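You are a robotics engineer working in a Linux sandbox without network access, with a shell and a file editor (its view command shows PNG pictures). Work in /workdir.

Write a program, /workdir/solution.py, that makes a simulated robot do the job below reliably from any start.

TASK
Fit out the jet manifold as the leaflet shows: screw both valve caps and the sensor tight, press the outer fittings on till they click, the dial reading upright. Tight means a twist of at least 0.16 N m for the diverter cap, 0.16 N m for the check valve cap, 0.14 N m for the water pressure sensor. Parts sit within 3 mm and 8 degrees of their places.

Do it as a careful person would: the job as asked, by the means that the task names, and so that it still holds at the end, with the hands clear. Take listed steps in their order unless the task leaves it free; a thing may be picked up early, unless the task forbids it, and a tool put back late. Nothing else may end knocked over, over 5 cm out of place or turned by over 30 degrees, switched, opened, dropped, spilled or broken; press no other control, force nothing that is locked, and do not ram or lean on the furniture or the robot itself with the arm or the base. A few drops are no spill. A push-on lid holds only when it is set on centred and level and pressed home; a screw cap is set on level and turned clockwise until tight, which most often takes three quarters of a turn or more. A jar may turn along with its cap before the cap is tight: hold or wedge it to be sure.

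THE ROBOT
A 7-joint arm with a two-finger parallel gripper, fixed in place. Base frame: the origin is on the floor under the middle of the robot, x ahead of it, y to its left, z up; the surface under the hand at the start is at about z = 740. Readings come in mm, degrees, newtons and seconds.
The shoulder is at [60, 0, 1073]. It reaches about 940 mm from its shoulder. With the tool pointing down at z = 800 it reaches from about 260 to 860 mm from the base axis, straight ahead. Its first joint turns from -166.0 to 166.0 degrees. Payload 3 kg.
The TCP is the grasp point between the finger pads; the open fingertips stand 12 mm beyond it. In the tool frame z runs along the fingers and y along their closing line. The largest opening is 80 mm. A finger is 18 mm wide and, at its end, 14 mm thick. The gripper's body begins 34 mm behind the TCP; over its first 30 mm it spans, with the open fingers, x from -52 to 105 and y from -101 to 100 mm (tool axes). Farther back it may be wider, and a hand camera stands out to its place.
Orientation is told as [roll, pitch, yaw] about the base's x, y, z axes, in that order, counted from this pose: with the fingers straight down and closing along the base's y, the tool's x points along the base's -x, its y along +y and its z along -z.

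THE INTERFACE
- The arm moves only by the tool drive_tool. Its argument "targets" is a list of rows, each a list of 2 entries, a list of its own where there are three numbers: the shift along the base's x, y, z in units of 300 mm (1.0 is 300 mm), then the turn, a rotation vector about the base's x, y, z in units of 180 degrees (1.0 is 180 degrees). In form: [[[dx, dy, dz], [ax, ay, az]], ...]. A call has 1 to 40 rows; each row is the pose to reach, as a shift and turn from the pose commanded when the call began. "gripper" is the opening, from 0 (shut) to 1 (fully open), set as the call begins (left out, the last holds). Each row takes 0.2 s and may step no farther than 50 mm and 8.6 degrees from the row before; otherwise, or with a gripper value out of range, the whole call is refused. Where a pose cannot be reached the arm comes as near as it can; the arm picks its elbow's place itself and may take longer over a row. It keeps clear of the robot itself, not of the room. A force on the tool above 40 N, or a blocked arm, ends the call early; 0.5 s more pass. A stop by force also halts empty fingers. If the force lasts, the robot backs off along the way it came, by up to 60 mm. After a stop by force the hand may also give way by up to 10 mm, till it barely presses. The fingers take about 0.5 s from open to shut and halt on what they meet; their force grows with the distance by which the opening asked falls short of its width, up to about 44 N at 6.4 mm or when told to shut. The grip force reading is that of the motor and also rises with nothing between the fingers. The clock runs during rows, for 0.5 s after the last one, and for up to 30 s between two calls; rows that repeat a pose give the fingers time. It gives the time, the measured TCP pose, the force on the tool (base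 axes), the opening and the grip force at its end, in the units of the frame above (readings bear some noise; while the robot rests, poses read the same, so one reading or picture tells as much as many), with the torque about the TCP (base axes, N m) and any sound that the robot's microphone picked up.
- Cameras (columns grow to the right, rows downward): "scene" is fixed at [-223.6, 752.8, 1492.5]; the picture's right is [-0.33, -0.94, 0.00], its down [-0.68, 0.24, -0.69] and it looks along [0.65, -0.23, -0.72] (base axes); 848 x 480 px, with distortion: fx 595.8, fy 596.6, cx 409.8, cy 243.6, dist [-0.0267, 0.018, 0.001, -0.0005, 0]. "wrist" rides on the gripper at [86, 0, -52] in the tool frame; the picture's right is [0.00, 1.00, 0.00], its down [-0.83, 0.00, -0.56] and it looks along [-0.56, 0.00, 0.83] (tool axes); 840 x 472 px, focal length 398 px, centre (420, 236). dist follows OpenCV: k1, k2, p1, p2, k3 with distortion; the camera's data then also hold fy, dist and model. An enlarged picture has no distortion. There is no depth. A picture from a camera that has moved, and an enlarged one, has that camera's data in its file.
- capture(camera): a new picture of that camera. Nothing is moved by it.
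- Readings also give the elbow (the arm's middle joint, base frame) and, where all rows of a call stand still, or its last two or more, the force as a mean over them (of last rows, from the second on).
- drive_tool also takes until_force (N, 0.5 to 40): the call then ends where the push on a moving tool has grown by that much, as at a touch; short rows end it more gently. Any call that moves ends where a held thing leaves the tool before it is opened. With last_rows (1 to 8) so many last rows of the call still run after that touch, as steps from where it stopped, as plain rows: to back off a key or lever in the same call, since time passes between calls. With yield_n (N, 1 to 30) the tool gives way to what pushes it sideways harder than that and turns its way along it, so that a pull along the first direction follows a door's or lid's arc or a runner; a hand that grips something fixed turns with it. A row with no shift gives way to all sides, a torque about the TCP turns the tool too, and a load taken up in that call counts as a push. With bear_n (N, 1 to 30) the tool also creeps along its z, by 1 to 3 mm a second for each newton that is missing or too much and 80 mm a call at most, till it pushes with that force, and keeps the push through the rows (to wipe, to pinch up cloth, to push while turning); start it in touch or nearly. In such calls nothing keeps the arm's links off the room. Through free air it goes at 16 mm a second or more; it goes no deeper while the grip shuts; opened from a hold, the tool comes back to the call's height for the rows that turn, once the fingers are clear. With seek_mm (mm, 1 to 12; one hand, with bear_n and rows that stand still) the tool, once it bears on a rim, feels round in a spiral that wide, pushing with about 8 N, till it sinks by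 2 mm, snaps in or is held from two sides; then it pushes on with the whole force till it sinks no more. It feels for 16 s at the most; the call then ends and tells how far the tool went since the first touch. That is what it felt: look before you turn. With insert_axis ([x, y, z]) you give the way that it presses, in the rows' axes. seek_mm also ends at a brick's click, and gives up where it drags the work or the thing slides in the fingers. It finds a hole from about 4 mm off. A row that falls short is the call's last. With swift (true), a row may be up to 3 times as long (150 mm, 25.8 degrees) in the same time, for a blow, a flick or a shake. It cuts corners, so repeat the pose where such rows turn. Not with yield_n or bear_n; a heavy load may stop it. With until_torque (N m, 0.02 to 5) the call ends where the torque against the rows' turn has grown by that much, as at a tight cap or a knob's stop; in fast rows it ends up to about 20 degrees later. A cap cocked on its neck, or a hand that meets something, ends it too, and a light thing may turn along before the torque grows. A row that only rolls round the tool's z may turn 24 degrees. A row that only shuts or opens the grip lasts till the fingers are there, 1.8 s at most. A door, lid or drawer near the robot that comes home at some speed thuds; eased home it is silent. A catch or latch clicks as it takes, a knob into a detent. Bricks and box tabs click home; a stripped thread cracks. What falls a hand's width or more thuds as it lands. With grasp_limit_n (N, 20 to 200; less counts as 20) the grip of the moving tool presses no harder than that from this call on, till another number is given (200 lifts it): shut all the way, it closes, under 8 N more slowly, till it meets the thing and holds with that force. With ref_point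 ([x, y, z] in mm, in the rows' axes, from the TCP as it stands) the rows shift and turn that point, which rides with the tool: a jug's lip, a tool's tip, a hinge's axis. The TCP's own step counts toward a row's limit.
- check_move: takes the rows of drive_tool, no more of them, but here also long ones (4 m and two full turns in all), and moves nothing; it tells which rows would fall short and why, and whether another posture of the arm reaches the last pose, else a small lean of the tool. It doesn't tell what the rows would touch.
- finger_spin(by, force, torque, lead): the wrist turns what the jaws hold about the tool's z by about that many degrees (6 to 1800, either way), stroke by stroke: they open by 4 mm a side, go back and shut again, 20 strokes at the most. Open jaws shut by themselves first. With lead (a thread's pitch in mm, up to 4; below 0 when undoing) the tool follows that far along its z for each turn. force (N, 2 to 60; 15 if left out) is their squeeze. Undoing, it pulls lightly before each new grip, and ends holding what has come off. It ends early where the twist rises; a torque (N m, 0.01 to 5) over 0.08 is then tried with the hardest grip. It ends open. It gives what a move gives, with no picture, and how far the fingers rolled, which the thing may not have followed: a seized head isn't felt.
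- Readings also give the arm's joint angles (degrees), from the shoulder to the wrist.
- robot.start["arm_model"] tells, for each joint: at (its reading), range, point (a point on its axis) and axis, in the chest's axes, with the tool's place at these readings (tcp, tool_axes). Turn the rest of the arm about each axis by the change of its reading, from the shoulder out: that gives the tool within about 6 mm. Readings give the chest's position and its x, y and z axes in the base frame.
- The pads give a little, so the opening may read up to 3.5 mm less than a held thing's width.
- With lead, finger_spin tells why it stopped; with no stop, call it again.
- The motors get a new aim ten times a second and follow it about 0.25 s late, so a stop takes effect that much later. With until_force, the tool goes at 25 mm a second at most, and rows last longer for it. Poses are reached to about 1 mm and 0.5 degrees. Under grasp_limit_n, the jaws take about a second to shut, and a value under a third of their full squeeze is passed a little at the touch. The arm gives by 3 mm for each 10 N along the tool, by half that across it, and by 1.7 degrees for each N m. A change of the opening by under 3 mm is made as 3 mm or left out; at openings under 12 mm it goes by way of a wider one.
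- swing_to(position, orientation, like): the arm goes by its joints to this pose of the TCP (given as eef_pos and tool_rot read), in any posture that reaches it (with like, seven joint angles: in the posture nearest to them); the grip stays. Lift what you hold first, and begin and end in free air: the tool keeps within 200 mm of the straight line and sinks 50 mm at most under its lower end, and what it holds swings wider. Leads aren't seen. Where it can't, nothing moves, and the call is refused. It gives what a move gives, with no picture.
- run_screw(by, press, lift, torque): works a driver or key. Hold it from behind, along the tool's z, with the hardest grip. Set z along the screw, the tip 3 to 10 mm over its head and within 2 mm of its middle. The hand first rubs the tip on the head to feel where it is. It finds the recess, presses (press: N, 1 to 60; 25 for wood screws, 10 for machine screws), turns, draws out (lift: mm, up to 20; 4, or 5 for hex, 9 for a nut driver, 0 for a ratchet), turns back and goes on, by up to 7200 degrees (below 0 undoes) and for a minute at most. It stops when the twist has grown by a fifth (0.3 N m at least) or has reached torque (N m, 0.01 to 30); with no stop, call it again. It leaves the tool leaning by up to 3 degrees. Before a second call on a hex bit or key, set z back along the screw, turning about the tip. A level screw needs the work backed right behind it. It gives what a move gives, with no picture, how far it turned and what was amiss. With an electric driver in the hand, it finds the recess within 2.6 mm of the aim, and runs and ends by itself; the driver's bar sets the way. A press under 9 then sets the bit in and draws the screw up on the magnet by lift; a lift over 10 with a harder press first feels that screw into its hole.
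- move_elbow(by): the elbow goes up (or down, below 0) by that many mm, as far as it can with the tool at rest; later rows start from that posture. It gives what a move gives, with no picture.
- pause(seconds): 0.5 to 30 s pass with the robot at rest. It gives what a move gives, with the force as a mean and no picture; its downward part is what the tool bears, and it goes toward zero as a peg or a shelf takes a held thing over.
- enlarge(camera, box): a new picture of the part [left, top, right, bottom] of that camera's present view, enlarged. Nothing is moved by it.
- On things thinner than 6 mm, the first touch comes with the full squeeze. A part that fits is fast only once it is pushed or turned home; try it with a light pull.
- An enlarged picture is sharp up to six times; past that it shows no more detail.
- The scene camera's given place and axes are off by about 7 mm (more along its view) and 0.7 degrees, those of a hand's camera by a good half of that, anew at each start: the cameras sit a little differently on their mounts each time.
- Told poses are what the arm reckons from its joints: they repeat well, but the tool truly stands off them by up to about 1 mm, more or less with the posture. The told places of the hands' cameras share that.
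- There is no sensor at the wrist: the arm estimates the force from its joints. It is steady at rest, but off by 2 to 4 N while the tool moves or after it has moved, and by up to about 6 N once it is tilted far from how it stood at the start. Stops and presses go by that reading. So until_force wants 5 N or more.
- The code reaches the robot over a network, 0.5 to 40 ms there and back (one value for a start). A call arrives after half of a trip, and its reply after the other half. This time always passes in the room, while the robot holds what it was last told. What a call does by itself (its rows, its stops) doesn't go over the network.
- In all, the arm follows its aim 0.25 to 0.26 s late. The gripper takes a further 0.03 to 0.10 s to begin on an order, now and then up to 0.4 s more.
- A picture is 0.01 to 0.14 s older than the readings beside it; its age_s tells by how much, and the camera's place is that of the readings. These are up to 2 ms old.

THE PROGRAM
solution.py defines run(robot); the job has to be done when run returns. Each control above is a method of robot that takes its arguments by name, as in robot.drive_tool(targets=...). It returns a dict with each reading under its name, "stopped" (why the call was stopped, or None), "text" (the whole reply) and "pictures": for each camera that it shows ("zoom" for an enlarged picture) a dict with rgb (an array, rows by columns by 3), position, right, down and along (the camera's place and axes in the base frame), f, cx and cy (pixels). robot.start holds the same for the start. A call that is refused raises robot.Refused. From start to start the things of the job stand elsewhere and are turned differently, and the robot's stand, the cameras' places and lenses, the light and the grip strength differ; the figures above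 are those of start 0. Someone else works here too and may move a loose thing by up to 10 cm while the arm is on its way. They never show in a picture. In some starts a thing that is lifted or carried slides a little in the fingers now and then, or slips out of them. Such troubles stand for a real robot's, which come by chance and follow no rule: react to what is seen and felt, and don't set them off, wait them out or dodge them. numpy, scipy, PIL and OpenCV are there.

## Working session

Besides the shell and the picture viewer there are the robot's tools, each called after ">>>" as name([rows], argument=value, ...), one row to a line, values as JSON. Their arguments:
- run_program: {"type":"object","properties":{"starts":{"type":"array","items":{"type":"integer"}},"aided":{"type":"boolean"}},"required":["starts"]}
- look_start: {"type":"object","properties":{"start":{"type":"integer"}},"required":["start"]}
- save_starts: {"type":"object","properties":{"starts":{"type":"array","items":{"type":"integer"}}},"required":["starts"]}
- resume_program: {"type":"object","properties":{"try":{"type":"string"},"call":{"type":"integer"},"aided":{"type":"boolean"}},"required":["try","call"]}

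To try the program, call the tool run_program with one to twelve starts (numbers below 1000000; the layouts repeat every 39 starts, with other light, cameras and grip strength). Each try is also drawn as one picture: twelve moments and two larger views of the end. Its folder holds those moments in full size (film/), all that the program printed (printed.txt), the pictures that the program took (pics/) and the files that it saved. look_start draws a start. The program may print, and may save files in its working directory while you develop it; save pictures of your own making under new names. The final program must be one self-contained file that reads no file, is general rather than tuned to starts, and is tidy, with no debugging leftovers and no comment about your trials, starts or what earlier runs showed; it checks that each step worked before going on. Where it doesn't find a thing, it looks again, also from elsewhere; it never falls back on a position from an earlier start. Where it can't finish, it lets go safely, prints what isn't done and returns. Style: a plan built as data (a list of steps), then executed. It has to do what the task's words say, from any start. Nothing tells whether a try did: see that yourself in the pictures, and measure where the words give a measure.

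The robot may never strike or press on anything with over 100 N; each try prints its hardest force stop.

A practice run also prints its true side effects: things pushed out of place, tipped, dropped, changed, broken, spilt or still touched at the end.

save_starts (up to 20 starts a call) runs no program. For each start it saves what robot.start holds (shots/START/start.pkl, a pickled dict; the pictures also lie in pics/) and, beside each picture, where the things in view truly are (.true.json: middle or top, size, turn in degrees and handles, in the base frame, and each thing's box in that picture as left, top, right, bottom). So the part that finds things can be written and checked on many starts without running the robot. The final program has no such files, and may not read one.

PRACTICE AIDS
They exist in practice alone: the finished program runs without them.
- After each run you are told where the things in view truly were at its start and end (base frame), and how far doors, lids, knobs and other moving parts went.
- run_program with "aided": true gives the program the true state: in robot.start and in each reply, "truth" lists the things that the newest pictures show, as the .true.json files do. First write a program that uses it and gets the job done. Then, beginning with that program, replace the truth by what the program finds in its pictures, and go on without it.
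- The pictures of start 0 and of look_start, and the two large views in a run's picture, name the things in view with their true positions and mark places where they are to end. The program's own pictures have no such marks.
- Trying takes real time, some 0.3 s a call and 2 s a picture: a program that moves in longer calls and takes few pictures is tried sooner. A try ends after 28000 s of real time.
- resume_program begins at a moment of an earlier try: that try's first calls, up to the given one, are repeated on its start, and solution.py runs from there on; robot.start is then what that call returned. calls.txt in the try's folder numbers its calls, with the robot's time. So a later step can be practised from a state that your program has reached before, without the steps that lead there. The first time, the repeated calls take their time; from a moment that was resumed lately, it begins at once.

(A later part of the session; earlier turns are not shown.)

```bash
cd /workdir && python3 tmp/final.py && cp solution.py tmp/final_038.py && rm -rf src_038 && cp -r src src_038 && md5sum solution.py && diff tmp/final_034.py solution.py; grep -n -E "note\(\"|truth|open\(|pickle" solution.py
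```

```text
2039 lines
752f48d50a232016876f8fbdcaacb003  solution.py
126,127d125
< CROSS_HOLE = Mark(*(np.c_[x, np.sqrt(20.5 ** 2 - x ** 2), z + 20]
<                     for x, z, _ in (circle(10.8, 0).T, circle(13.2, 0).T)), 2)
130a129,130
> CROSS_HOLE = np.array([(x, math.sqrt(20.5 ** 2 - x ** 2), z + 19.6)         # its rim on the gate
>                        for x, z, _ in circle(12.8, 0, 72)])
188c188
<     ((60.5, 5), (30, 20.5)), (0, 90), 2, CROSS_HOLE)
---
>     ((60.5, 5), (30, 20.5)), (0, 90), 2)
595a596,602
>     def follows(self, lines):
>         """For each point of some lines (n, m, 3), how well an edge is seen to run along it."""
>         pixels = np.float32(self.project(lines))
>         x, y = np.moveaxis(unit(np.gradient(pixels, axis=1)), 2, 0)
>         seen = cv2.remap(self.grain(.7), pixels, None, cv2.INTER_LINEAR)
>         return (seen * np.dstack([y * y - x * x, -2 * x * y])).sum(2)
> 
1352d1358
<             grain = picture.grain(.7)
1354,1358c1360
<             for edge in FLAT:
<                 pixels = np.float32(picture.project(carry(spun, edge)))
<                 x, y = unit(pixels[:, -1] - pixels[:, 0]).T
<                 seen = cv2.remap(grain, pixels, None, cv2.INTER_LINEAR).mean(1)
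<                 profile += facing * (seen * np.c_[y * y - x * x, -2 * x * y]).sum(1)
---
>             profile += facing * sum(picture.follows(carry(spun, edge)).mean(1) for edge in FLAT)
1361a1364,1376
>     def face(self, frame, least):
>         """The gate's pose turned as the rim of its cross hole runs, if that is plain enough."""
>         spun, sums = frame @ pose(rot=about(Z, range(360))), np.zeros((2, 360))
>         rims = carry(spun, CROSS_HOLE)
>         normals = unit(rims - carry(spun, CROSS_HOLE * Z))
>         for patch in self.patches:
>             facing = (unit(patch.picture.camera[:3, 3] - rims) * normals).sum(2)
>             weights = np.clip(10 * facing - .5, 0, 1) * patch.sees(rims)
>             sums += (weights * patch.picture.follows(rims)).sum(1), weights.sum(1)
>         total, weight = sums.reshape(2, -1, 180).sum(1)
>         profile = gaussian_filter1d(total / np.sqrt(weight + 5), 1.5, mode="wrap")
>         return spun[int(wrap(profile.argmax(), 180))] if profile.max() > least else frame
> 
1363a1379,1380
>         if self.kind is GATE:
>             return self.face(frame, least)
1369d1385
<         normals = Z if mark.on[0, 2] > self.kind.length - 3 else unit(points * (1, 1, 0))
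1374c1390
<             weights = np.maximum((unit(eye - points) * normals).sum(2) - .25, 0) * patch.scale
---
>             weights = np.maximum(unit(eye - points)[..., 2] - .25, 0) * patch.scale
1611c1627,1630
<         frame, _ = self.evidence([picture], part).trace(part.pose, motions)
---
>         evidence = self.evidence([picture], part)
>         frame, _ = evidence.trace(part.pose, motions)
>         if part.kind is GATE:       # once it is in, its turn no longer shows
>             frame = evidence.face(frame, least=2)
1666c1685,1686
<         prices = (drops - drops.min()) / 2.5 + np.where(askew, np.inf if step.kind.mark else 12, 0)
---
>         hexagon = step.kind.folds == 6
>         prices = (drops - drops.min()) / 2.5 + np.where(askew, 12 if hexagon else np.inf, 0)
1667a1688,1689
>         if holds and step.kind is GATE:     # its cross hole had best face the hand's camera
>             holds = holds._replace(cost=holds.cost + 4 * holds.grasp[:, 0, 0] ** 2)
```

>>> run_program(starts=[273,275,281,284,292,294,295,296,298])

```text
start 273: the program ran to its end; ended at 1336 s after 732 calls; force stops 0; side effects: none; picture: runs/038_start273/film.png
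truly, at the start (base frame, mm): diverter gate middle [402.0, 418.0, 778.0], turned -41.0 degrees; stem gland middle [275.0, 752.0, 751.0], turned -131.0 degrees; check valve poppet middle [104.0, 568.0, 763.0], turned 103.0 degrees; coil spring middle [358.0, 811.0, 759.0], turned 131.0 degrees; diverter cap middle [417.0, 308.0, 748.0], turned -163.0 degrees; valve handwheel middle [174.0, 715.0, 752.0], turned -72.0 degrees; check valve cap middle [240.0, 583.0, 755.0], turned -135.0 degrees; hose barb middle [337.0, 457.0, 751.0], turned 104.0 degrees; hose barb middle [211.0, 453.0, 751.0], turned 14.0 degrees; hose barb middle [592.0, 548.0, 751.0], turned 38.0 degrees; blanking stopper middle [502.0, 492.0, 752.0], turned 143.0 degrees; pressure gauge middle [662.0, 592.0, 760.0], turned 123.0 degrees; water pressure sensor middle [297.0, 643.0, 763.0], turned 59.0 degrees; drain cap middle [515.0, 361.0, 750.0], turned -69.0 degrees
truly, at the end (base frame, mm): stem gland middle [339.0, 673.0, 811.0], turned -87.0 degrees; diverter cap middle [339.0, 672.0, 808.0], turned 64.0 degrees; valve handwheel middle [339.0, 673.0, 836.0], turned 1.0 degrees; check valve cap middle [384.0, 627.0, 815.0], turned -158.0 degrees; hose barb middle [439.0, 572.0, 824.0], turned -105.0 degrees; hose barb middle [415.0, 596.0, 824.0], turned -105.0 degrees; hose barb middle [487.0, 524.0, 824.0], turned -106.0 degrees; blanking stopper middle [463.0, 548.0, 816.0], turned -165.0 degrees; pressure gauge middle [464.0, 621.0, 806.0], turned -44.0 degrees; water pressure sensor middle [416.0, 525.0, 811.0], turned -54.0 degrees; drain cap middle [452.0, 489.0, 796.0], turned 36.0 degrees; gauge stand middle [537.0, 647.0, 748.0], turned -45.0 degrees; small capacitor middle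 [560.0, 281.0, 772.0], turned -45.0 degrees; manifold leaflet middle [559.0, 847.0, 873.0], turned -45.0 degrees
diverter gate: the diverter gate is not where it was
water pressure sensor: the water pressure sensor is not where it was
water pressure sensor: the water pressure sensor is not where it was

start 275: the program ran to its end; ended at 1122 s after 597 calls; force stops 0; side effects: none; picture: runs/038_start275/film.png
truly, at the start (base frame, mm): diverter gate middle [375.0, 672.0, 778.0], turned -152.0 degrees; stem gland middle [230.0, 529.0, 751.0], turned -79.0 degrees; check valve poppet middle [281.0, 401.0, 763.0], turned 24.0 degrees; coil spring middle [441.0, 434.0, 759.0], turned -168.0 degrees; diverter cap middle [451.0, 196.0, 748.0], turned -45.0 degrees; valve handwheel middle [504.0, 363.0, 752.0], turned -91.0 degrees; check valve cap middle [169.0, 398.0, 755.0], turned -44.0 degrees; hose barb middle [382.0, 480.0, 751.0], turned -108.0 degrees; hose barb middle [465.0, 693.0, 751.0], turned 87.0 degrees; hose barb middle [553.0, 257.0, 751.0], turned -69.0 degrees; blanking stopper middle [437.0, 340.0, 752.0], turned 42.0 degrees; pressure gauge middle [580.0, 574.0, 760.0], turned 27.0 degrees; water pressure sensor middle [672.0, 340.0, 755.0], turned -52.0 degrees; drain cap middle [611.0, 369.0, 750.0], turned 160.0 degrees
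truly, at the end (base frame, mm): stem gland middle [445.0, 567.0, 811.0], turned 146.0 degrees; diverter cap middle [445.0, 566.0, 808.0], turned 19.0 degrees; valve handwheel middle [445.0, 567.0, 836.0], turned 90.0 degrees; check valve cap middle [490.0, 521.0, 815.0], turned -131.0 degrees; hose barb middle [593.0, 418.0, 824.0], turned -158.0 degrees; hose barb middle [521.0, 490.0, 824.0], turned -106.0 degrees; hose barb middle [545.0, 466.0, 824.0], turned -102.0 degrees; blanking stopper middle [569.0, 442.0, 816.0], turned -105.0 degrees; pressure gauge middle [570.0, 515.0, 806.0], turned -45.0 degrees; water pressure sensor middle [522.0, 419.0, 811.0], turned -119.0 degrees; drain cap middle [558.0, 383.0, 796.0], turned 115.0 degrees; gauge stand middle [647.0, 536.0, 748.0], turned -42.0 degrees; small capacitor middle [666.0, 175.0, 772.0], turned -45.0 degrees; manifold leaflet middle [671.0, 716.0, 873.0], turned -43.0 degrees
truly, parts that move: bench grinder switch turns from -7 (shut) to 7 (open) degrees: -7 at the start, -7 to -7 on the way, -7 at the end

start 281: the program ran to its end; ended at 1089 s after 566 calls; force stops 0; side effects: none; picture: runs/038_start281/film.png
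truly, at the start (base frame, mm): diverter gate middle [383.0, 158.0, 778.0], turned -148.0 degrees; stem gland middle [654.0, 234.0, 751.0], turned 53.0 degrees; check valve poppet middle [527.0, 235.0, 763.0], turned 11.0 degrees; coil spring middle [783.0, 21.0, 759.0], turned 158.0 degrees; diverter cap middle [650.0, -181.0, 748.0], turned -134.0 degrees; valve handwheel middle [570.0, 13.0, 752.0], turned -80.0 degrees; check valve cap middle [558.0, 144.0, 755.0], turned -123.0 degrees; hose barb middle [433.0, 31.0, 751.0], turned 65.0 degrees; hose barb middle [448.0, -143.0, 751.0], turned 74.0 degrees; hose barb middle [539.0, -257.0, 751.0], turned -132.0 degrees; blanking stopper middle [421.0, -67.0, 752.0], turned 84.0 degrees; pressure gauge middle [803.0, 155.0, 760.0], turned -32.0 degrees; water pressure sensor middle [531.0, -99.0, 755.0], turned -149.0 degrees; drain cap middle [750.0, -291.0, 750.0], turned 112.0 degrees; small capacitor middle [545.0, -347.0, 772.0], turned -90.0 degrees; capacitor boot middle [535.0, -410.0, 751.0], turned -90.0 degrees
truly, at the end (base frame, mm): stem gland middle [665.0, 86.0, 811.0], turned 171.0 degrees; diverter cap middle [665.0, 86.0, 808.0], turned -72.0 degrees; valve handwheel middle [666.0, 86.0, 836.0], turned 89.0 degrees; check valve cap middle [665.0, 22.0, 815.0], turned -135.0 degrees; hose barb middle [665.0, -124.0, 824.0], turned -148.0 degrees; hose barb middle [665.0, -22.0, 824.0], turned -149.0 degrees; hose barb middle [665.0, -56.0, 824.0], turned -152.0 degrees; blanking stopper middle [665.0, -90.0, 816.0], turned -150.0 degrees; pressure gauge middle [717.0, -39.0, 806.0], turned -91.0 degrees; water pressure sensor middle [615.0, -73.0, 811.0], turned -143.0 degrees; drain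 cap middle [615.0, -124.0, 796.0], turned -128.0 degrees; gauge stand middle [787.0, -72.0, 748.0], turned -90.0 degrees; small capacitor middle [545.0, -347.0, 772.0], turned -90.0 degrees; manifold leaflet middle [944.0, 18.0, 873.0], turned -90.0 degrees
truly, parts that move: bench grinder switch turns from -7 (shut) to 7 (open) degrees: -7 at the start, -7 to -7 on the way, -7 at the end

start 284: the program ran to its end; ended at 1080 s after 579 calls; force stops 0; side effects: none; picture: runs/038_start284/film.png
truly, at the start (base frame, mm): diverter gate middle [495.0, 92.0, 778.0], turned -165.0 degrees; stem gland middle [674.0, 121.0, 751.0], turned -106.0 degrees; check valve poppet middle [577.0, 60.0, 763.0], turned -100.0 degrees; coil spring middle [555.0, -56.0, 759.0], turned -157.0 degrees; diverter cap middle [699.0, -243.0, 748.0], turned -28.0 degrees; valve handwheel middle [697.0, 187.0, 752.0], turned 90.0 degrees; check valve cap middle [454.0, -84.0, 755.0], turned 131.0 degrees; hose barb middle [686.0, -329.0, 751.0], turned 35.0 degrees; hose barb middle [580.0, -325.0, 751.0], turned -76.0 degrees; hose barb middle [440.0, -190.0, 751.0], turned 39.0 degrees; blanking stopper middle [801.0, -233.0, 752.0], turned 135.0 degrees; pressure gauge middle [794.0, -83.0, 763.0], turned -91.0 degrees; water pressure sensor middle [542.0, -202.0, 755.0], turned 174.0 degrees; drain cap middle [506.0, 16.0, 750.0], turned 110.0 degrees; small capacitor middle [545.0, -397.0, 772.0], turned -90.0 degrees; capacitor boot middle [535.0, -460.0, 751.0], turned -90.0 degrees
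truly, at the end (base frame, mm): stem gland middle [665.0, 36.0, 811.0], turned 148.0 degrees; diverter cap middle [665.0, 36.0, 808.0], turned 5.0 degrees; valve handwheel middle [666.0, 36.0, 836.0], turned 46.0 degrees; check valve cap middle [665.0, -28.0, 815.0], turned 88.0 degrees; hose barb middle [665.0, -106.0, 824.0], turned -151.0 degrees; hose barb middle [665.0, -174.0, 824.0], turned -151.0 degrees; hose barb middle [665.0, -72.0, 824.0], turned -152.0 degrees; blanking stopper middle [665.0, -140.0, 816.0], turned -150.0 degrees; pressure gauge middle [717.0, -89.0, 806.0], turned -91.0 degrees; water pressure sensor middle [615.0, -123.0, 811.0], turned -133.0 degrees; drain cap middle [615.0, -174.0, 796.0], turned -10.0 degrees; gauge stand middle [794.0, -119.0, 748.0], turned -91.0 degrees; manifold leaflet middle [948.0, -70.0, 873.0], turned -90.0 degrees

start 292: the program ran to its end; ended at 1331 s after 737 calls; force stops 0; side effects: none; picture: runs/038_start292/film.png
truly, at the start (base frame, mm): diverter gate middle [707.0, 176.0, 778.0], turned 119.0 degrees; stem gland middle [764.0, 67.0, 751.0], turned 144.0 degrees; check valve poppet middle [578.0, -49.0, 763.0], turned -42.0 degrees; coil spring middle [462.0, 208.0, 759.0], turned -159.0 degrees; diverter cap middle [563.0, -240.0, 748.0], turned 22.0 degrees; valve handwheel middle [720.0, 252.0, 752.0], turned 58.0 degrees; check valve cap middle [569.0, 119.0, 755.0], turned 26.0 degrees; hose barb middle [836.0, 224.0, 751.0], turned -26.0 degrees; hose barb middle [564.0, 14.0, 751.0], turned 52.0 degrees; hose barb middle [477.0, -162.0, 751.0], turned -33.0 degrees; blanking stopper middle [590.0, 239.0, 752.0], turned -143.0 degrees; pressure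 gauge middle [757.0, -1.0, 760.0], turned 172.0 degrees; water pressure sensor middle [789.0, -184.0, 755.0], turned 82.0 degrees; drain cap middle [626.0, -165.0, 750.0], turned 7.0 degrees; small capacitor middle [545.0, -347.0, 772.0], turned -90.0 degrees; capacitor boot middle [535.0, -410.0, 751.0], turned -90.0 degrees
truly, at the end (base frame, mm): stem gland middle [665.0, 86.0, 811.0], turned 52.0 degrees; diverter cap middle [665.0, 86.0, 808.0], turned 24.0 degrees; valve handwheel middle [666.0, 86.0, 836.0], turned 136.0 degrees; check valve cap middle [665.0, 22.0, 815.0], turned 118.0 degrees; hose barb middle [665.0, -22.0, 824.0], turned -150.0 degrees; hose barb middle [665.0, -56.0, 824.0], turned -91.0 degrees; hose barb middle [665.0, -124.0, 824.0], turned -153.0 degrees; blanking stopper middle [665.0, -90.0, 816.0], turned -150.0 degrees; pressure gauge middle [717.0, -39.0, 806.0], turned -89.0 degrees; water pressure sensor middle [615.0, -73.0, 811.0], turned -150.0 degrees; drain cap middle [615.0, -124.0, 796.0], turned -37.0 degrees; gauge stand middle [787.0, -72.0, 748.0], turned -90.0 degrees; small capacitor middle [545.0, -347.0, 772.0], turned -90.0 degrees; manifold leaflet middle [941.0, -72.0, 873.0], turned -91.0 degrees
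truly, parts that move: bench grinder wheels turns from 0 (shut) to 180 (open) degrees: 0 at the start, 0 to 0 on the way, 0 at the end
diverter gate: the held thing left the tool; the commanded pose is now the measured one
hose barb: the hose barb did not click

start 294: the program ran to its end; ended at 1145 s after 597 calls; force stops 0; side effects: none; picture: runs/038_start294/film.png
truly, at the start (base frame, mm): diverter gate middle [356.0, 158.0, 778.0], turned -115.0 degrees; stem gland middle [788.0, 95.0, 751.0], turned -136.0 degrees; check valve poppet middle [389.0, 48.0, 763.0], turned -22.0 degrees; coil spring middle [787.0, 158.0, 759.0], turned 19.0 degrees; diverter cap middle [658.0, -202.0, 748.0], turned -104.0 degrees; valve handwheel middle [792.0, 220.0, 752.0], turned -19.0 degrees; check valve cap middle [469.0, 69.0, 755.0], turned 75.0 degrees; hose barb middle [532.0, -156.0, 751.0], turned 96.0 degrees; hose barb middle [865.0, -155.0, 751.0], turned 93.0 degrees; hose barb middle [557.0, -14.0, 751.0], turned 158.0 degrees; blanking stopper middle [439.0, -12.0, 752.0], turned 18.0 degrees; pressure gauge middle [786.0, -141.0, 760.0], turned -72.0 degrees; water pressure sensor middle [564.0, -107.0, 755.0], turned -131.0 degrees; drain cap middle [644.0, -271.0, 750.0], turned 40.0 degrees; small capacitor middle [545.0, -297.0, 772.0], turned -90.0 degrees
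truly, at the end (base frame, mm): stem gland middle [665.0, 136.0, 811.0], turned -152.0 degrees; diverter cap middle [665.0, 136.0, 808.0], turned -26.0 degrees; valve handwheel middle [666.0, 136.0, 836.0], turned -45.0 degrees; check valve cap middle [665.0, 72.0, 815.0], turned 18.0 degrees; hose barb middle [665.0, 28.0, 824.0], turned -150.0 degrees; hose barb middle [665.0, -74.0, 824.0], turned 149.0 degrees; hose barb middle [665.0, -6.0, 824.0], turned -151.0 degrees; blanking stopper middle [665.0, -40.0, 816.0], turned -150.0 degrees; pressure gauge middle [717.0, 11.0, 806.0], turned -90.0 degrees; water pressure sensor middle [615.0, -23.0, 811.0], turned 155.0 degrees; drain cap middle [615.0, -74.0, 796.0], turned 101.0 degrees; gauge stand middle [787.0, -22.0, 748.0], turned -90.0 degrees; small capacitor middle [545.0, -297.0, 772.0], turned -90.0 degrees; manifold leaflet middle [948.0, 102.0, 873.0], turned -91.0 degrees
diverter gate: the hose barb is not where it was

start 295: the program ran to its end; ended at 1148 s after 599 calls; force stops 0; side effects: none; picture: runs/038_start295/film.png
truly, at the start (base frame, mm): diverter gate middle [779.0, 104.0, 778.0], turned -58.0 degrees; stem gland middle [436.0, 228.0, 751.0], turned 149.0 degrees; check valve poppet middle [675.0, 240.0, 763.0], turned 30.0 degrees; coil spring middle [627.0, 223.0, 759.0], turned 15.0 degrees; diverter cap middle [618.0, -130.0, 748.0], turned -96.0 degrees; valve handwheel middle [745.0, 272.0, 752.0], turned 148.0 degrees; check valve cap middle [525.0, 10.0, 755.0], turned 123.0 degrees; hose barb middle [784.0, -141.0, 751.0], turned 11.0 degrees; hose barb middle [689.0, -167.0, 751.0], turned 8.0 degrees; hose barb middle [450.0, 112.0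, 751.0], turned 57.0 degrees; blanking stopper middle [550.0, -61.0, 752.0], turned 108.0 degrees; pressure gauge middle [743.0, 205.0, 760.0], turned 3.0 degrees; water pressure sensor middle [767.0, -223.0, 755.0], turned -154.0 degrees; drain cap middle [420.0, -56.0, 750.0], turned 149.0 degrees
truly, at the end (base frame, mm): stem gland middle [665.0, 136.0, 811.0], turned 163.0 degrees; diverter cap middle [665.0, 136.0, 808.0], turned -49.0 degrees; valve handwheel middle [666.0, 136.0, 836.0], turned 1.0 degrees; check valve cap middle [665.0, 72.0, 815.0], turned 95.0 degrees; hose barb middle [665.0, -74.0, 824.0], turned 151.0 degrees; hose barb middle [665.0, -6.0, 824.0], turned -151.0 degrees; hose barb middle [665.0, 28.0, 824.0], turned -151.0 degrees; blanking stopper middle [665.0, -40.0, 816.0], turned -149.0 degrees; pressure gauge middle [717.0, 11.0, 806.0], turned -89.0 degrees; water pressure sensor middle [615.0, -23.0, 811.0], turned -123.0 degrees; drain cap middle [615.0, -74.0, 796.0], turned 14.0 degrees; gauge stand middle [787.0, -22.0, 748.0], turned -90.0 degrees; small capacitor middle [545.0, -297.0, 772.0], turned -90.0 degrees; manifold leaflet middle [944.0, 68.0, 873.0], turned -90.0 degrees

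start 296: the program ran to its end; ended at 1113 s after 606 calls; force stops 0; side effects: none; picture: runs/038_start296/film.png
truly, at the start (base frame, mm): diverter gate middle [344.0, 709.0, 778.0], turned -22.0 degrees; stem gland middle [237.0, 635.0, 751.0], turned 61.0 degrees; check valve poppet middle [236.0, 385.0, 763.0], turned -116.0 degrees; coil spring middle [450.0, 705.0, 759.0], turned -26.0 degrees; diverter cap middle [668.0, 379.0, 748.0], turned 81.0 degrees; valve handwheel middle [486.0, 662.0, 752.0], turned 137.0 degrees; check valve cap middle [323.0, 369.0, 755.0], turned -5.0 degrees; hose barb middle [403.0, 478.0, 751.0], turned 23.0 degrees; hose barb middle [216.0, 514.0, 751.0], turned 87.0 degrees; hose barb middle [504.0, 327.0, 751.0], turned 138.0 degrees; blanking stopper middle [386.0, 310.0, 752.0], turned 137.0 degrees; pressure gauge middle [595.0, 591.0, 760.0], turned 5.0 degrees; water pressure sensor middle [783.0, 434.0, 755.0], turned -146.0 degrees; drain cap middle [600.0, 426.0, 750.0], turned -32.0 degrees
truly, at the end (base frame, mm): stem gland middle [410.0, 602.0, 811.0], turned 150.0 degrees; diverter cap middle [409.0, 602.0, 808.0], turned 97.0 degrees; valve handwheel middle [410.0, 602.0, 836.0], turned 135.0 degrees; check valve cap middle [455.0, 556.0, 815.0], turned -63.0 degrees; hose barb middle [510.0, 501.0, 824.0], turned -164.0 degrees; hose barb middle [486.0, 525.0, 824.0], turned -106.0 degrees; hose barb middle [558.0, 453.0, 824.0], turned -165.0 degrees; blanking stopper middle [534.0, 477.0, 816.0], turned -105.0 degrees; pressure gauge middle [535.0, 550.0, 806.0], turned -45.0 degrees; water pressure sensor middle [486.0, 454.0, 811.0], turned -90.0 degrees; drain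 cap middle [523.0, 418.0, 796.0], turned -106.0 degrees; gauge stand middle [643.0, 533.0, 748.0], turned -40.0 degrees; small capacitor middle [631.0, 211.0, 772.0], turned -45.0 degrees; manifold leaflet middle [694.0, 715.0, 873.0], turned -45.0 degrees
truly, parts that move: bench grinder switch turns from -7 (shut) to 7 (open) degrees: -7 at the start, -7 to -7 on the way, -7 at the end
hose barb: found no way to take the hose barb

start 298: the program ran to its end; ended at 1293 s after 710 calls; force stops 0; side effects: none; picture: runs/038_start298/film.png
truly, at the start (base frame, mm): diverter gate middle [472.0, -30.0, 778.0], turned -147.0 degrees; stem gland middle [799.0, 168.0, 751.0], turned -177.0 degrees; check valve poppet middle [429.0, 234.0, 763.0], turned 54.0 degrees; coil spring middle [566.0, 137.0, 759.0], turned -17.0 degrees; diverter cap middle [751.0, -144.0, 748.0], turned -4.0 degrees; valve handwheel middle [640.0, 221.0, 752.0], turned -116.0 degrees; check valve cap middle [555.0, 226.0, 755.0], turned 145.0 degrees; hose barb middle [583.0, -30.0, 752.0], turned 7.0 degrees; hose barb middle [797.0, 79.0, 751.0], turned -162.0 degrees; hose barb middle [486.0, -162.0, 751.0], turned -145.0 degrees; blanking stopper middle [664.0, -117.0, 752.0], turned -140.0 degrees; pressure gauge middle [583.0, -86.0, 760.0], turned -86.0 degrees; water pressure sensor middle [534.0, 67.0, 755.0], turned -174.0 degrees; drain cap middle [768.0, -236.0, 750.0], turned -74.0 degrees
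truly, at the end (base frame, mm): stem gland middle [666.0, 136.0, 811.0], turned -146.0 degrees; diverter cap middle [665.0, 136.0, 808.0], turned 13.0 degrees; valve handwheel middle [665.0, 135.0, 836.0], turned -180.0 degrees; check valve cap middle [665.0, 72.0, 815.0], turned 87.0 degrees; hose barb middle [665.0, -6.0, 824.0], turned 149.0 degrees; hose barb middle [665.0, 28.0, 824.0], turned -151.0 degrees; hose barb middle [665.0, -74.0, 824.0], turned 149.0 degrees; blanking stopper middle [665.0, -40.0, 816.0], turned -150.0 degrees; pressure gauge middle [717.0, 11.0, 806.0], turned -91.0 degrees; water pressure sensor middle [615.0, -23.0, 811.0], turned -118.0 degrees; drain cap middle [615.0, -74.0, 796.0], turned 46.0 degrees; gauge stand middle [787.0, -22.0, 748.0], turned -90.0 degrees; small capacitor middle [545.0, -297.0, 772.0], turned -90.0 degrees; manifold leaflet middle [944.0, 68.0, 873.0], turned -90.0 degrees
diverter gate: the diverter gate is not where it was
valve handwheel: the valve handwheel is not seen to be home
```

```bash
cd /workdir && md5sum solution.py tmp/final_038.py
```

```text
752f48d50a232016876f8fbdcaacb003  solution.py
752f48d50a232016876f8fbdcaacb003  tmp/final_038.py
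```

>>> run_program(starts=[299,300,301,302,303,304,305,307,308])

```text
start 299: the program ran to its end; ended at 1149 s after 619 calls; force stops 0; side effects: none; picture: runs/039_start299/film.png
truly, at the start (base frame, mm): diverter gate middle [192.0, 464.0, 778.0], turned -124.0 degrees; stem gland middle [460.0, 708.0, 751.0], turned 13.0 degrees; check valve poppet middle [367.0, 660.0, 763.0], turned 41.0 degrees; coil spring middle [456.0, 356.0, 759.0], turned 145.0 degrees; diverter cap middle [629.0, 396.0, 748.0], turned 115.0 degrees; valve handwheel middle [415.0, 785.0, 752.0], turned -169.0 degrees; check valve cap middle [272.0, 628.0, 755.0], turned -36.0 degrees; hose barb middle [350.0, 301.0, 751.0], turned 172.0 degrees; hose barb middle [422.0, 332.0, 751.0], turned -135.0 degrees; hose barb middle [393.0, 220.0, 751.0], turned -100.0 degrees; blanking stopper middle [277.0, 481.0, 752.0], turned 55.0 degrees; pressure gauge middle [544.0, 657.0, 760.0], turned 146.0 degrees; water pressure sensor middle [483.0, 379.0, 755.0], turned -165.0 degrees; drain cap middle [678.0, 459.0, 750.0], turned 64.0 degrees
truly, at the end (base frame, mm): stem gland middle [409.0, 602.0, 811.0], turned -137.0 degrees; diverter cap middle [409.0, 602.0, 808.0], turned -48.0 degrees; valve handwheel middle [410.0, 603.0, 836.0], turned -46.0 degrees; check valve cap middle [455.0, 557.0, 815.0], turned -168.0 degrees; hose barb middle [510.0, 501.0, 824.0], turned -104.0 degrees; hose barb middle [486.0, 525.0, 824.0], turned -105.0 degrees; hose barb middle [558.0, 453.0, 824.0], turned -104.0 degrees; blanking stopper middle [534.0, 477.0, 816.0], turned -105.0 degrees; pressure gauge middle [534.0, 550.0, 806.0], turned -44.0 degrees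; water pressure sensor middle [486.0, 454.0, 811.0], turned -157.0 degrees; drain cap middle [522.0, 418.0, 796.0], turned 94.0 degrees; gauge stand middle [607.0, 576.0, 748.0], turned -45.0 degrees; small capacitor middle [631.0, 211.0, 772.0], turned -45.0 degrees; manifold leaflet middle [716.0, 693.0, 873.0], turned -45.0 degrees
truly, parts that move: bench grinder wheels turns from 0 (shut) to 180 (open) degrees: 0 at the start, 0 to 0 on the way, 0 at the end
check valve poppet: the check valve poppet is not where it was

start 300: the program ran to its end; ended at 1334 s after 712 calls; force stops 0; side effects: none; picture: runs/039_start300/film.png
truly, at the start (base frame, mm): diverter gate middle [242.0, 609.0, 778.0], turned -164.0 degrees; stem gland middle [336.0, 646.0, 751.0], turned -122.0 degrees; check valve poppet middle [502.0, 713.0, 763.0], turned -25.0 degrees; coil spring middle [359.0, 739.0, 759.0], turned 79.0 degrees; diverter cap middle [699.0, 418.0, 748.0], turned 128.0 degrees; valve handwheel middle [414.0, 705.0, 752.0], turned 3.0 degrees; check valve cap middle [379.0, 346.0, 755.0], turned -103.0 degrees; hose barb middle [255.0, 503.0, 751.0], turned -72.0 degrees; hose barb middle [349.0, 516.0, 751.0], turned 57.0 degrees; hose barb middle [618.0, 294.0, 751.0], turned -141.0 degrees; blanking stopper middle [474.0, 362.0, 752.0], turned 130.0 degrees; pressure gauge middle [555.0, 575.0, 760.0], turned -31.0 degrees; water pressure sensor middle [643.0, 362.0, 755.0], turned -79.0 degrees; drain cap middle [319.0, 434.0, 750.0], turned 0.0 degrees
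truly, at the end (base frame, mm): stem gland middle [409.0, 601.0, 811.0], turned 154.0 degrees; diverter cap middle [409.0, 602.0, 808.0], turned 56.0 degrees; valve handwheel middle [409.0, 601.0, 836.0], turned -90.0 degrees; check valve cap middle [455.0, 557.0, 815.0], turned 154.0 degrees; hose barb middle [486.0, 525.0, 824.0], turned -105.0 degrees; hose barb middle [558.0, 453.0, 824.0], turned -105.0 degrees; hose barb middle [510.0, 501.0, 824.0], turned -106.0 degrees; blanking stopper middle [534.0, 477.0, 816.0], turned -105.0 degrees; pressure gauge middle [534.0, 550.0, 806.0], turned -45.0 degrees; water pressure sensor middle [486.0, 454.0, 811.0], turned -120.0 degrees; drain cap middle [522.0, 418.0, 796.0], turned -165.0 degrees; gauge stand middle [607.0, 576.0, 748.0], turned -45.0 degrees; small capacitor middle [631.0, 211.0, 772.0], turned -45.0 degrees; manifold leaflet middle [654.0, 751.0, 873.0], turned -45.0 degrees
truly, parts that move: bench grinder switch turns from -7 (shut) to 7 (open) degrees: -7 at the start, -7 to -7 on the way, -7 at the end
hose barb: the hose barb is not where it was

start 301: the program ran to its end; ended at 1668 s after 982 calls; force stops 0; side effects: none; picture: runs/039_start301/film.png
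truly, at the start (base frame, mm): diverter gate middle [302.0, 328.0, 778.0], turned 67.0 degrees; stem gland middle [523.0, 666.0, 751.0], turned 123.0 degrees; check valve poppet middle [441.0, 349.0, 763.0], turned -69.0 degrees; coil spring middle [446.0, 634.0, 759.0], turned 14.0 degrees; diverter cap middle [732.0, 271.0, 748.0], turned 142.0 degrees; valve handwheel middle [406.0, 455.0, 752.0], turned 61.0 degrees; check valve cap middle [499.0, 313.0, 755.0], turned 25.0 degrees; hose barb middle [629.0, 317.0, 751.0], turned 174.0 degrees; hose barb middle [304.0, 530.0, 751.0], turned 107.0 degrees; hose barb middle [374.0, 602.0, 751.0], turned -128.0 degrees; blanking stopper middle [233.0, 399.0, 752.0], turned -42.0 degrees; pressure gauge middle [599.0, 563.0, 761.0], turned 40.0 degrees; water pressure sensor middle [565.0, 603.0, 755.0], turned 69.0 degrees; drain cap middle [474.0, 157.0, 750.0], turned -131.0 degrees
truly, at the end (base frame, mm): stem gland middle [480.0, 532.0, 811.0], turned -42.0 degrees; diverter cap middle [480.0, 531.0, 808.0], turned -95.0 degrees; valve handwheel middle [481.0, 532.0, 836.0], turned 89.0 degrees; check valve cap middle [525.0, 486.0, 815.0], turned 57.0 degrees; hose barb middle [580.0, 431.0, 824.0], turned 74.0 degrees; hose barb middle [629.0, 383.0, 824.0], turned 14.0 degrees; hose barb middle [556.0, 455.0, 824.0], turned -107.0 degrees; blanking stopper middle [604.0, 407.0, 816.0], turned -104.0 degrees; pressure gauge middle [605.0, 480.0, 806.0], turned -46.0 degrees; water pressure sensor middle [557.0, 383.0, 811.0], turned -99.0 degrees; drain cap middle [593.0, 347.0, 796.0], turned 94.0 degrees; gauge stand middle [678.0, 506.0, 748.0], turned -45.0 degrees; small capacitor middle [701.0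, 140.0, 772.0], turned -45.0 degrees; manifold leaflet middle [730.0, 675.0, 873.0], turned -45.0 degrees
truly, parts that move: bench grinder switch turns from -7 (shut) to 7 (open) degrees: -7 at the start, -7 to -7 on the way, -7 at the end; bench grinder wheels turns from 0 (shut) to 180 (open) degrees: 0 at the start, 0 to 0 on the way, 0 at the end
hose barb: the held thing left the tool; the commanded pose is now the measured one
hose barb: the hose barb is not seen to be home
pressure gauge: the pressure gauge is not seen to be home
pressure gauge: the pressure gauge is not seen to be home
pressure gauge: the pressure gauge is not seen to be home

start 302: the program ran to its end; ended at 1198 s after 640 calls; force stops 0; side effects: none; picture: runs/039_start302/film.png
truly, at the start (base frame, mm): diverter gate middle [650.0, 135.0, 778.0], turned 25.0 degrees; stem gland middle [580.0, 182.0, 751.0], turned 162.0 degrees; check valve poppet middle [807.0, 14.0, 763.0], turned 130.0 degrees; coil spring middle [375.0, -8.0, 759.0], turned 23.0 degrees; diverter cap middle [722.0, -338.0, 748.0], turned 100.0 degrees; valve handwheel middle [762.0, 105.0, 752.0], turned -55.0 degrees; check valve cap middle [441.0, -93.0, 755.0], turned 130.0 degrees; hose barb middle [652.0, -223.0, 751.0], turned 10.0 degrees; hose barb middle [470.0, -264.0, 751.0], turned 87.0 degrees; hose barb middle [557.0, 88.0, 751.0], turned -179.0 degrees; blanking stopper middle [540.0, -104.0, 752.0], turned -126.0 degrees; pressure gauge middle [803.0, -215.0, 760.0], turned 85.0 degrees; water pressure sensor middle [591.0, -251.0, 755.0], turned 107.0 degrees; drain cap middle [544.0, 4.0, 750.0], turned -146.0 degrees; small capacitor middle [545.0, -397.0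, 772.0], turned -90.0 degrees; capacitor boot middle [535.0, -460.0, 751.0], turned -90.0 degrees
truly, at the end (base frame, mm): stem gland middle [665.0, 36.0, 811.0], turned -107.0 degrees; diverter cap middle [665.0, 36.0, 808.0], turned 103.0 degrees; valve handwheel middle [666.0, 36.0, 836.0], turned 133.0 degrees; check valve cap middle [665.0, -28.0, 815.0], turned 89.0 degrees; hose barb middle [665.0, -106.0, 824.0], turned -149.0 degrees; hose barb middle [665.0, -72.0, 824.0], turned -150.0 degrees; hose barb middle [665.0, -174.0, 824.0], turned -150.0 degrees; blanking stopper middle [665.0, -140.0, 816.0], turned -150.0 degrees; pressure gauge middle [717.0, -89.0, 806.0], turned -91.0 degrees; water pressure sensor middle [615.0, -123.0, 811.0], turned -134.0 degrees; drain cap middle [615.0, -174.0, 796.0], turned -116.0 degrees; gauge stand middle [787.0, -122.0, 748.0], turned -90.0 degrees; small capacitor middle [545.0, -397.0, 772.0], turned -90.0 degrees; manifold leaflet middle [950.0, -39.0, 873.0], turned -90.0 degrees
hose barb: the hose barb is not where it was

start 303: the program ran to its end; ended at 1292 s after 724 calls; force stops 0; side effects: none; picture: runs/039_start303/film.png
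truly, at the start (base frame, mm): diverter gate middle [133.0, 512.0, 778.0], turned 174.0 degrees; stem gland middle [355.0, 762.0, 751.0], turned -58.0 degrees; check valve poppet middle [320.0, 521.0, 763.0], turned -44.0 degrees; coil spring middle [335.0, 385.0, 759.0], turned -38.0 degrees; diverter cap middle [659.0, 529.0, 748.0], turned -134.0 degrees; valve handwheel middle [423.0, 726.0, 752.0], turned 94.0 degrees; check valve cap middle [242.0, 464.0, 755.0], turned -57.0 degrees; hose barb middle [407.0, 376.0, 751.0], turned -40.0 degrees; hose barb middle [250.0, 700.0, 751.0], turned -12.0 degrees; hose barb middle [572.0, 373.0, 751.0], turned -33.0 degrees; blanking stopper middle [174.0, 586.0, 752.0], turned -174.0 degrees; pressure gauge middle [613.0, 452.0, 760.0], turned -170.0 degrees; water pressure sensor middle [431.0, 419.0, 755.0], turned -166.0 degrees; drain cap middle [412.0, 318.0, 750.0], turned 16.0 degrees; small capacitor middle [595.0, 246.0, 772.0], turned -45.0 degrees; capacitor boot middle [633.0, 194.0, 751.0], turned -45.0 degrees
truly, at the end (base frame, mm): stem gland middle [374.0, 637.0, 811.0], turned 107.0 degrees; diverter cap middle [374.0, 637.0, 808.0], turned 123.0 degrees; valve handwheel middle [374.0, 638.0, 836.0], turned -89.0 degrees; check valve cap middle [419.0, 592.0, 815.0], turned -56.0 degrees; hose barb middle [474.0, 537.0, 824.0], turned -106.0 degrees; hose barb middle [450.0, 561.0, 824.0], turned -104.0 degrees; hose barb middle [523.0, 489.0, 824.0], turned 16.0 degrees; blanking stopper middle [499.0, 513.0, 816.0], turned -105.0 degrees; pressure gauge middle [499.0, 585.0, 806.0], turned -45.0 degrees; water pressure sensor middle [451.0, 489.0, 811.0], turned 122.0 degrees; drain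 cap middle [487.0, 453.0, 796.0], turned -119.0 degrees; gauge stand middle [572.0, 612.0, 748.0], turned -45.0 degrees; small capacitor middle [595.0, 246.0, 772.0], turned -45.0 degrees; manifold leaflet middle [613.0, 784.0, 873.0], turned -46.0 degrees
truly, parts that move: bench grinder switch turns from -7 (shut) to 7 (open) degrees: -7 at the start, -7 to -7 on the way, -7 at the end
hose barb: the hose barb is not seen to be home
hose barb: the hose barb is not seen to be home

start 304: the program ran to its end; ended at 1187 s after 638 calls; force stops 0; side effects: none; picture: runs/039_start304/film.png
truly, at the start (base frame, mm): diverter gate middle [434.0, 416.0, 778.0], turned 109.0 degrees; stem gland middle [217.0, 741.0, 751.0], turned -117.0 degrees; check valve poppet middle [441.0, 750.0, 763.0], turned -141.0 degrees; coil spring middle [177.0, 545.0, 759.0], turned -48.0 degrees; diverter cap middle [333.0, 515.0, 748.0], turned 151.0 degrees; valve handwheel middle [117.0, 644.0, 752.0], turned -24.0 degrees; check valve cap middle [257.0, 603.0, 755.0], turned -126.0 degrees; hose barb middle [139.0, 507.0, 751.0], turned 54.0 degrees; hose barb middle [334.0, 360.0, 751.0], turned -21.0 degrees; hose barb middle [622.0, 433.0, 751.0], turned -75.0 degrees; blanking stopper middle [564.0, 530.0, 752.0], turned 8.0 degrees; pressure gauge middle [462.0, 682.0, 760.0], turned -69.0 degrees; water pressure sensor middle [574.0, 353.0, 755.0], turned 82.0 degrees; drain cap middle [222.0, 495.0, 750.0], turned 179.0 degrees; small capacitor middle [560.0, 282.0, 772.0], turned -45.0 degrees; capacitor boot middle [597.0, 230.0, 751.0], turned -45.0 degrees
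truly, at the end (base frame, mm): stem gland middle [339.0, 673.0, 811.0], turned 18.0 degrees; diverter cap middle [339.0, 673.0, 808.0], turned -147.0 degrees; valve handwheel middle [339.0, 673.0, 836.0], turned 45.0 degrees; check valve cap middle [384.0, 627.0, 815.0], turned -78.0 degrees; hose barb middle [439.0, 572.0, 824.0], turned -105.0 degrees; hose barb middle [415.0, 596.0, 824.0], turned -102.0 degrees; hose barb middle [487.0, 524.0, 824.0], turned -160.0 degrees; blanking stopper middle [463.0, 548.0, 816.0], turned -104.0 degrees; pressure gauge middle [464.0, 621.0, 806.0], turned -42.0 degrees; water pressure sensor middle [416.0, 525.0, 811.0], turned -127.0 degrees; drain cap middle [452.0, 489.0, 796.0], turned 14.0 degrees; gauge stand middle [537.0, 647.0, 748.0], turned -45.0 degrees; manifold leaflet middle [586.0, 819.0, 873.0], turned -45.0 degrees
hose barb: it found no way there; nothing moved

start 305: the program ran to its end; ended at 1042 s after 561 calls; force stops 0; side effects: none; picture: runs/039_start305/film.png
truly, at the start (base frame, mm): diverter gate middle [173.0, 696.0, 778.0], turned -111.0 degrees; stem gland middle [125.0, 630.0, 751.0], turned -166.0 degrees; check valve poppet middle [360.0, 808.0, 763.0], turned 33.0 degrees; coil spring middle [183.0, 443.0, 759.0], turned -132.0 degrees; diverter cap middle [420.0, 447.0, 748.0], turned 110.0 degrees; valve handwheel middle [265.0, 741.0, 752.0], turned -97.0 degrees; check valve cap middle [289.0, 414.0, 755.0], turned 163.0 degrees; hose barb middle [635.0, 536.0, 751.0], turned -64.0 degrees; hose barb middle [285.0, 598.0, 751.0], turned -146.0 degrees; hose barb middle [482.0, 317.0, 751.0], turned -145.0 degrees; blanking stopper middle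 [513.0, 464.0, 752.0], turned -4.0 degrees; pressure gauge middle [332.0, 506.0, 760.0], turned -63.0 degrees; water pressure sensor middle [399.0, 765.0, 755.0], turned -100.0 degrees; drain cap middle [500.0, 381.0, 750.0], turned -6.0 degrees; small capacitor middle [560.0, 281.0, 772.0], turned -45.0 degrees; capacitor boot middle [598.0, 230.0, 751.0], turned -45.0 degrees
truly, at the end (base frame, mm): stem gland middle [339.0, 673.0, 811.0], turned -137.0 degrees; diverter cap middle [339.0, 672.0, 808.0], turned -142.0 degrees; valve handwheel middle [339.0, 673.0, 836.0], turned 136.0 degrees; check valve cap middle [384.0, 627.0, 815.0], turned -31.0 degrees; hose barb middle [487.0, 524.0, 824.0], turned -159.0 degrees; hose barb middle [415.0, 596.0, 824.0], turned -105.0 degrees; hose barb middle [439.0, 572.0, 824.0], turned -106.0 degrees; blanking stopper middle [463.0, 548.0, 816.0], turned -105.0 degrees; pressure gauge middle [464.0, 621.0, 806.0], turned -46.0 degrees; water pressure sensor middle [416.0, 525.0, 811.0], turned -107.0 degrees; drain cap middle [452.0, 489.0, 796.0], turned -95.0 degrees; gauge stand middle [537.0, 647.0, 748.0], turned -45.0 degrees; small capacitor middle [560.0, 281.0, 772.0], turned -45.0 degrees; manifold leaflet middle [578.0, 812.0, 873.0], turned -47.0 degrees

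start 307: the program ran to its end; ended at 1110 s after 584 calls; force stops 0; side effects: none; picture: runs/039_start307/film.png
truly, at the start (base frame, mm): diverter gate middle [377.0, 125.0, 778.0], turned 141.0 degrees; stem gland middle [662.0, 186.0, 751.0], turned -96.0 degrees; check valve poppet middle [498.0, 177.0, 763.0], turned 81.0 degrees; coil spring middle [587.0, 218.0, 759.0], turned -98.0 degrees; diverter cap middle [528.0, -40.0, 748.0], turned -165.0 degrees; valve handwheel middle [783.0, 158.0, 752.0], turned 68.0 degrees; check valve cap middle [567.0, 84.0, 755.0], turned -24.0 degrees; hose barb middle [523.0, -150.0, 751.0], turned -4.0 degrees; hose barb middle [717.0, -335.0, 751.0], turned -150.0 degrees; hose barb middle [733.0, -169.0, 751.0], turned -124.0 degrees; blanking stopper middle [452.0, -140.0, 752.0], turned 122.0 degrees; pressure gauge middle [798.0, 54.0, 760.0], turned -58.0 degrees; water pressure sensor middle [793.0, -259.0, 755.0], turned 174.0 degrees; drain cap middle [459.0, 108.0, 750.0], turned 3.0 degrees; small capacitor middle [545.0, -347.0, 772.0], turned -90.0 degrees; capacitor boot middle [535.0, -410.0, 751.0], turned -90.0 degrees
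truly, at the end (base frame, mm): stem gland middle [666.0, 86.0, 811.0], turned -45.0 degrees; diverter cap middle [665.0, 86.0, 808.0], turned -148.0 degrees; valve handwheel middle [666.0, 85.0, 836.0], turned -91.0 degrees; check valve cap middle [665.0, 22.0, 815.0], turned 97.0 degrees; hose barb middle [665.0, -56.0, 824.0], turned -149.0 degrees; hose barb middle [665.0, -22.0, 824.0], turned 150.0 degrees; hose barb middle [665.0, -124.0, 824.0], turned -150.0 degrees; blanking stopper middle [665.0, -90.0, 816.0], turned -150.0 degrees; pressure gauge middle [717.0, -39.0, 806.0], turned -90.0 degrees; water pressure sensor middle [615.0, -73.0, 811.0], turned -121.0 degrees; drain cap middle [615.0, -124.0, 796.0], turned -163.0 degrees; gauge stand middle [787.0, -72.0, 748.0], turned -90.0 degrees; small capacitor middle [545.0, -347.0, 772.0], turned -90.0 degrees; manifold leaflet middle [944.0, 17.0, 873.0], turned -90.0 degrees

start 308: the program ran to its end; ended at 1390 s after 763 calls; force stops 0; side effects: none; picture: runs/039_start308/film.png
truly, at the start (base frame, mm): diverter gate middle [615.0, 215.0, 778.0], turned -26.0 degrees; stem gland middle [440.0, 221.0, 751.0], turned 11.0 degrees; check valve poppet middle [430.0, -3.0, 763.0], turned -95.0 degrees; coil spring middle [729.0, 175.0, 759.0], turned -174.0 degrees; diverter cap middle [683.0, -259.0, 748.0], turned 79.0 degrees; valve handwheel middle [775.0, 30.0, 752.0], turned 96.0 degrees; check valve cap middle [549.0, -56.0, 755.0], turned 110.0 degrees; hose barb middle [693.0, 269.0, 751.0], turned -122.0 degrees; hose barb middle [488.0, -256.0, 751.0], turned 66.0 degrees; hose barb middle [765.0, 95.0, 751.0], turned -132.0 degrees; blanking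 stopper middle [609.0, -360.0, 752.0], turned 133.0 degrees; pressure gauge middle [790.0, 235.0, 760.0], turned 70.0 degrees; water pressure sensor middle [583.0, -201.0, 755.0], turned -170.0 degrees; drain cap middle [748.0, -185.0, 750.0], turned 154.0 degrees; small capacitor middle [545.0, -347.0, 772.0], turned -90.0 degrees; capacitor boot middle [535.0, -410.0, 751.0], turned -90.0 degrees
truly, at the end (base frame, mm): stem gland middle [665.0, 86.0, 811.0], turned 130.0 degrees; diverter cap middle [665.0, 86.0, 808.0], turned 56.0 degrees; valve handwheel middle [666.0, 86.0, 836.0], turned -90.0 degrees; check valve cap middle [665.0, 22.0, 815.0], turned -115.0 degrees; hose barb middle [665.0, -22.0, 824.0], turned -150.0 degrees; hose barb middle [665.0, -56.0, 824.0], turned -151.0 degrees; hose barb middle [665.0, -124.0, 824.0], turned -149.0 degrees; blanking stopper middle [665.0, -90.0, 816.0], turned -150.0 degrees; pressure gauge middle [717.0, -39.0, 806.0], turned -87.0 degrees; water pressure sensor middle [615.0, -73.0, 811.0], turned -144.0 degrees; drain cap middle [615.0, -124.0, 796.0], turned 50.0 degrees; gauge stand middle [787.0, -72.0, 748.0], turned -90.0 degrees; small capacitor middle [545.0, -347.0, 772.0], turned -90.0 degrees; manifold leaflet middle [944.0, 18.0, 873.0], turned -90.0 degrees
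truly, parts that move: bench grinder wheels turns from 0 (shut) to 180 (open) degrees: 0 at the start, 0 to 0 on the way, 0 at the end
diverter gate: the coil spring is not where it was
```

```bash
cd /workdir; md5sum solution.py tmp/final_038.py runs/03[89]*/solution.py | awk '{print $1}' | sort | uniq -c; grep -n -E "^(import|from) " solution.py; grep -c -E "note\(\"|truth|open\(|pickle" solution.py; python3 - <<'E'
import cv2,glob,numpy as np
ims=[]
for f in sorted(glob.glob('runs/03[89]_start*/film.png')):
    im=cv2.resize(cv2.imread(f)[620:980,720:1200],(384,288),interpolation=cv2.INTER_AREA); cv2.putText(im,f.split('start')[1][:3],(5,22),0,.8,(0,0,255),2); ims.append(im)
ims+= [np.zeros_like(ims[0])]*2
cv2.imwrite('tmp/ends.png',np.vstack([np.hstack(ims[k:k+5]) for k in range(0,20,5)]))
E
grep -H . runs/03[89]*/printed.txt | sed 's/runs\/03._start//; s/\/printed.txt//' | cut -c1-110
```

```text
     20 752f48d50a232016876f8fbdcaacb003
8:import math
9:from collections import namedtuple
10:from contextlib import suppress
11:from dataclasses import dataclass, replace
12:from functools import cached_property, partial
13:from itertools import product
15:import cv2
16:import numpy as np
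17:from scipy.ndimage import gaussian_filter1d
18:from scipy.optimize import least_squares
19:from scipy.spatial.transform import Rotation
0
273:diverter gate: the diverter gate is not where it was
273:water pressure sensor: the water pressure sensor is not where it was
273:water pressure sensor: the water pressure sensor is not where it was
292:diverter gate: the held thing left the tool; the commanded pose is now the measured one
292:hose barb: the hose barb did not click
294:diverter gate: the hose barb is not where it was
296:hose barb: found no way to take the hose barb
298:diverter gate: the diverter gate is not where it was
298:valve handwheel: the valve handwheel is not seen to be home
299:check valve poppet: the check valve poppet is not where it was
300:hose barb: the hose barb is not where it was
301:hose barb: the held thing left the tool; the commanded pose is now the measured one
301:hose barb: the hose barb is not seen to be home
301:pressure gauge: the pressure gauge is not seen to be home
301:pressure gauge: the pressure gauge is not seen to be home
301:pressure gauge: the pressure gauge is not seen to be home
302:hose barb: the hose barb is not where it was
303:hose barb: the hose barb is not seen to be home
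303:hose barb: the hose barb is not seen to be home
304:hose barb: it found no way there; nothing moved
308:diverter gate: the coil spring is not where it was
```

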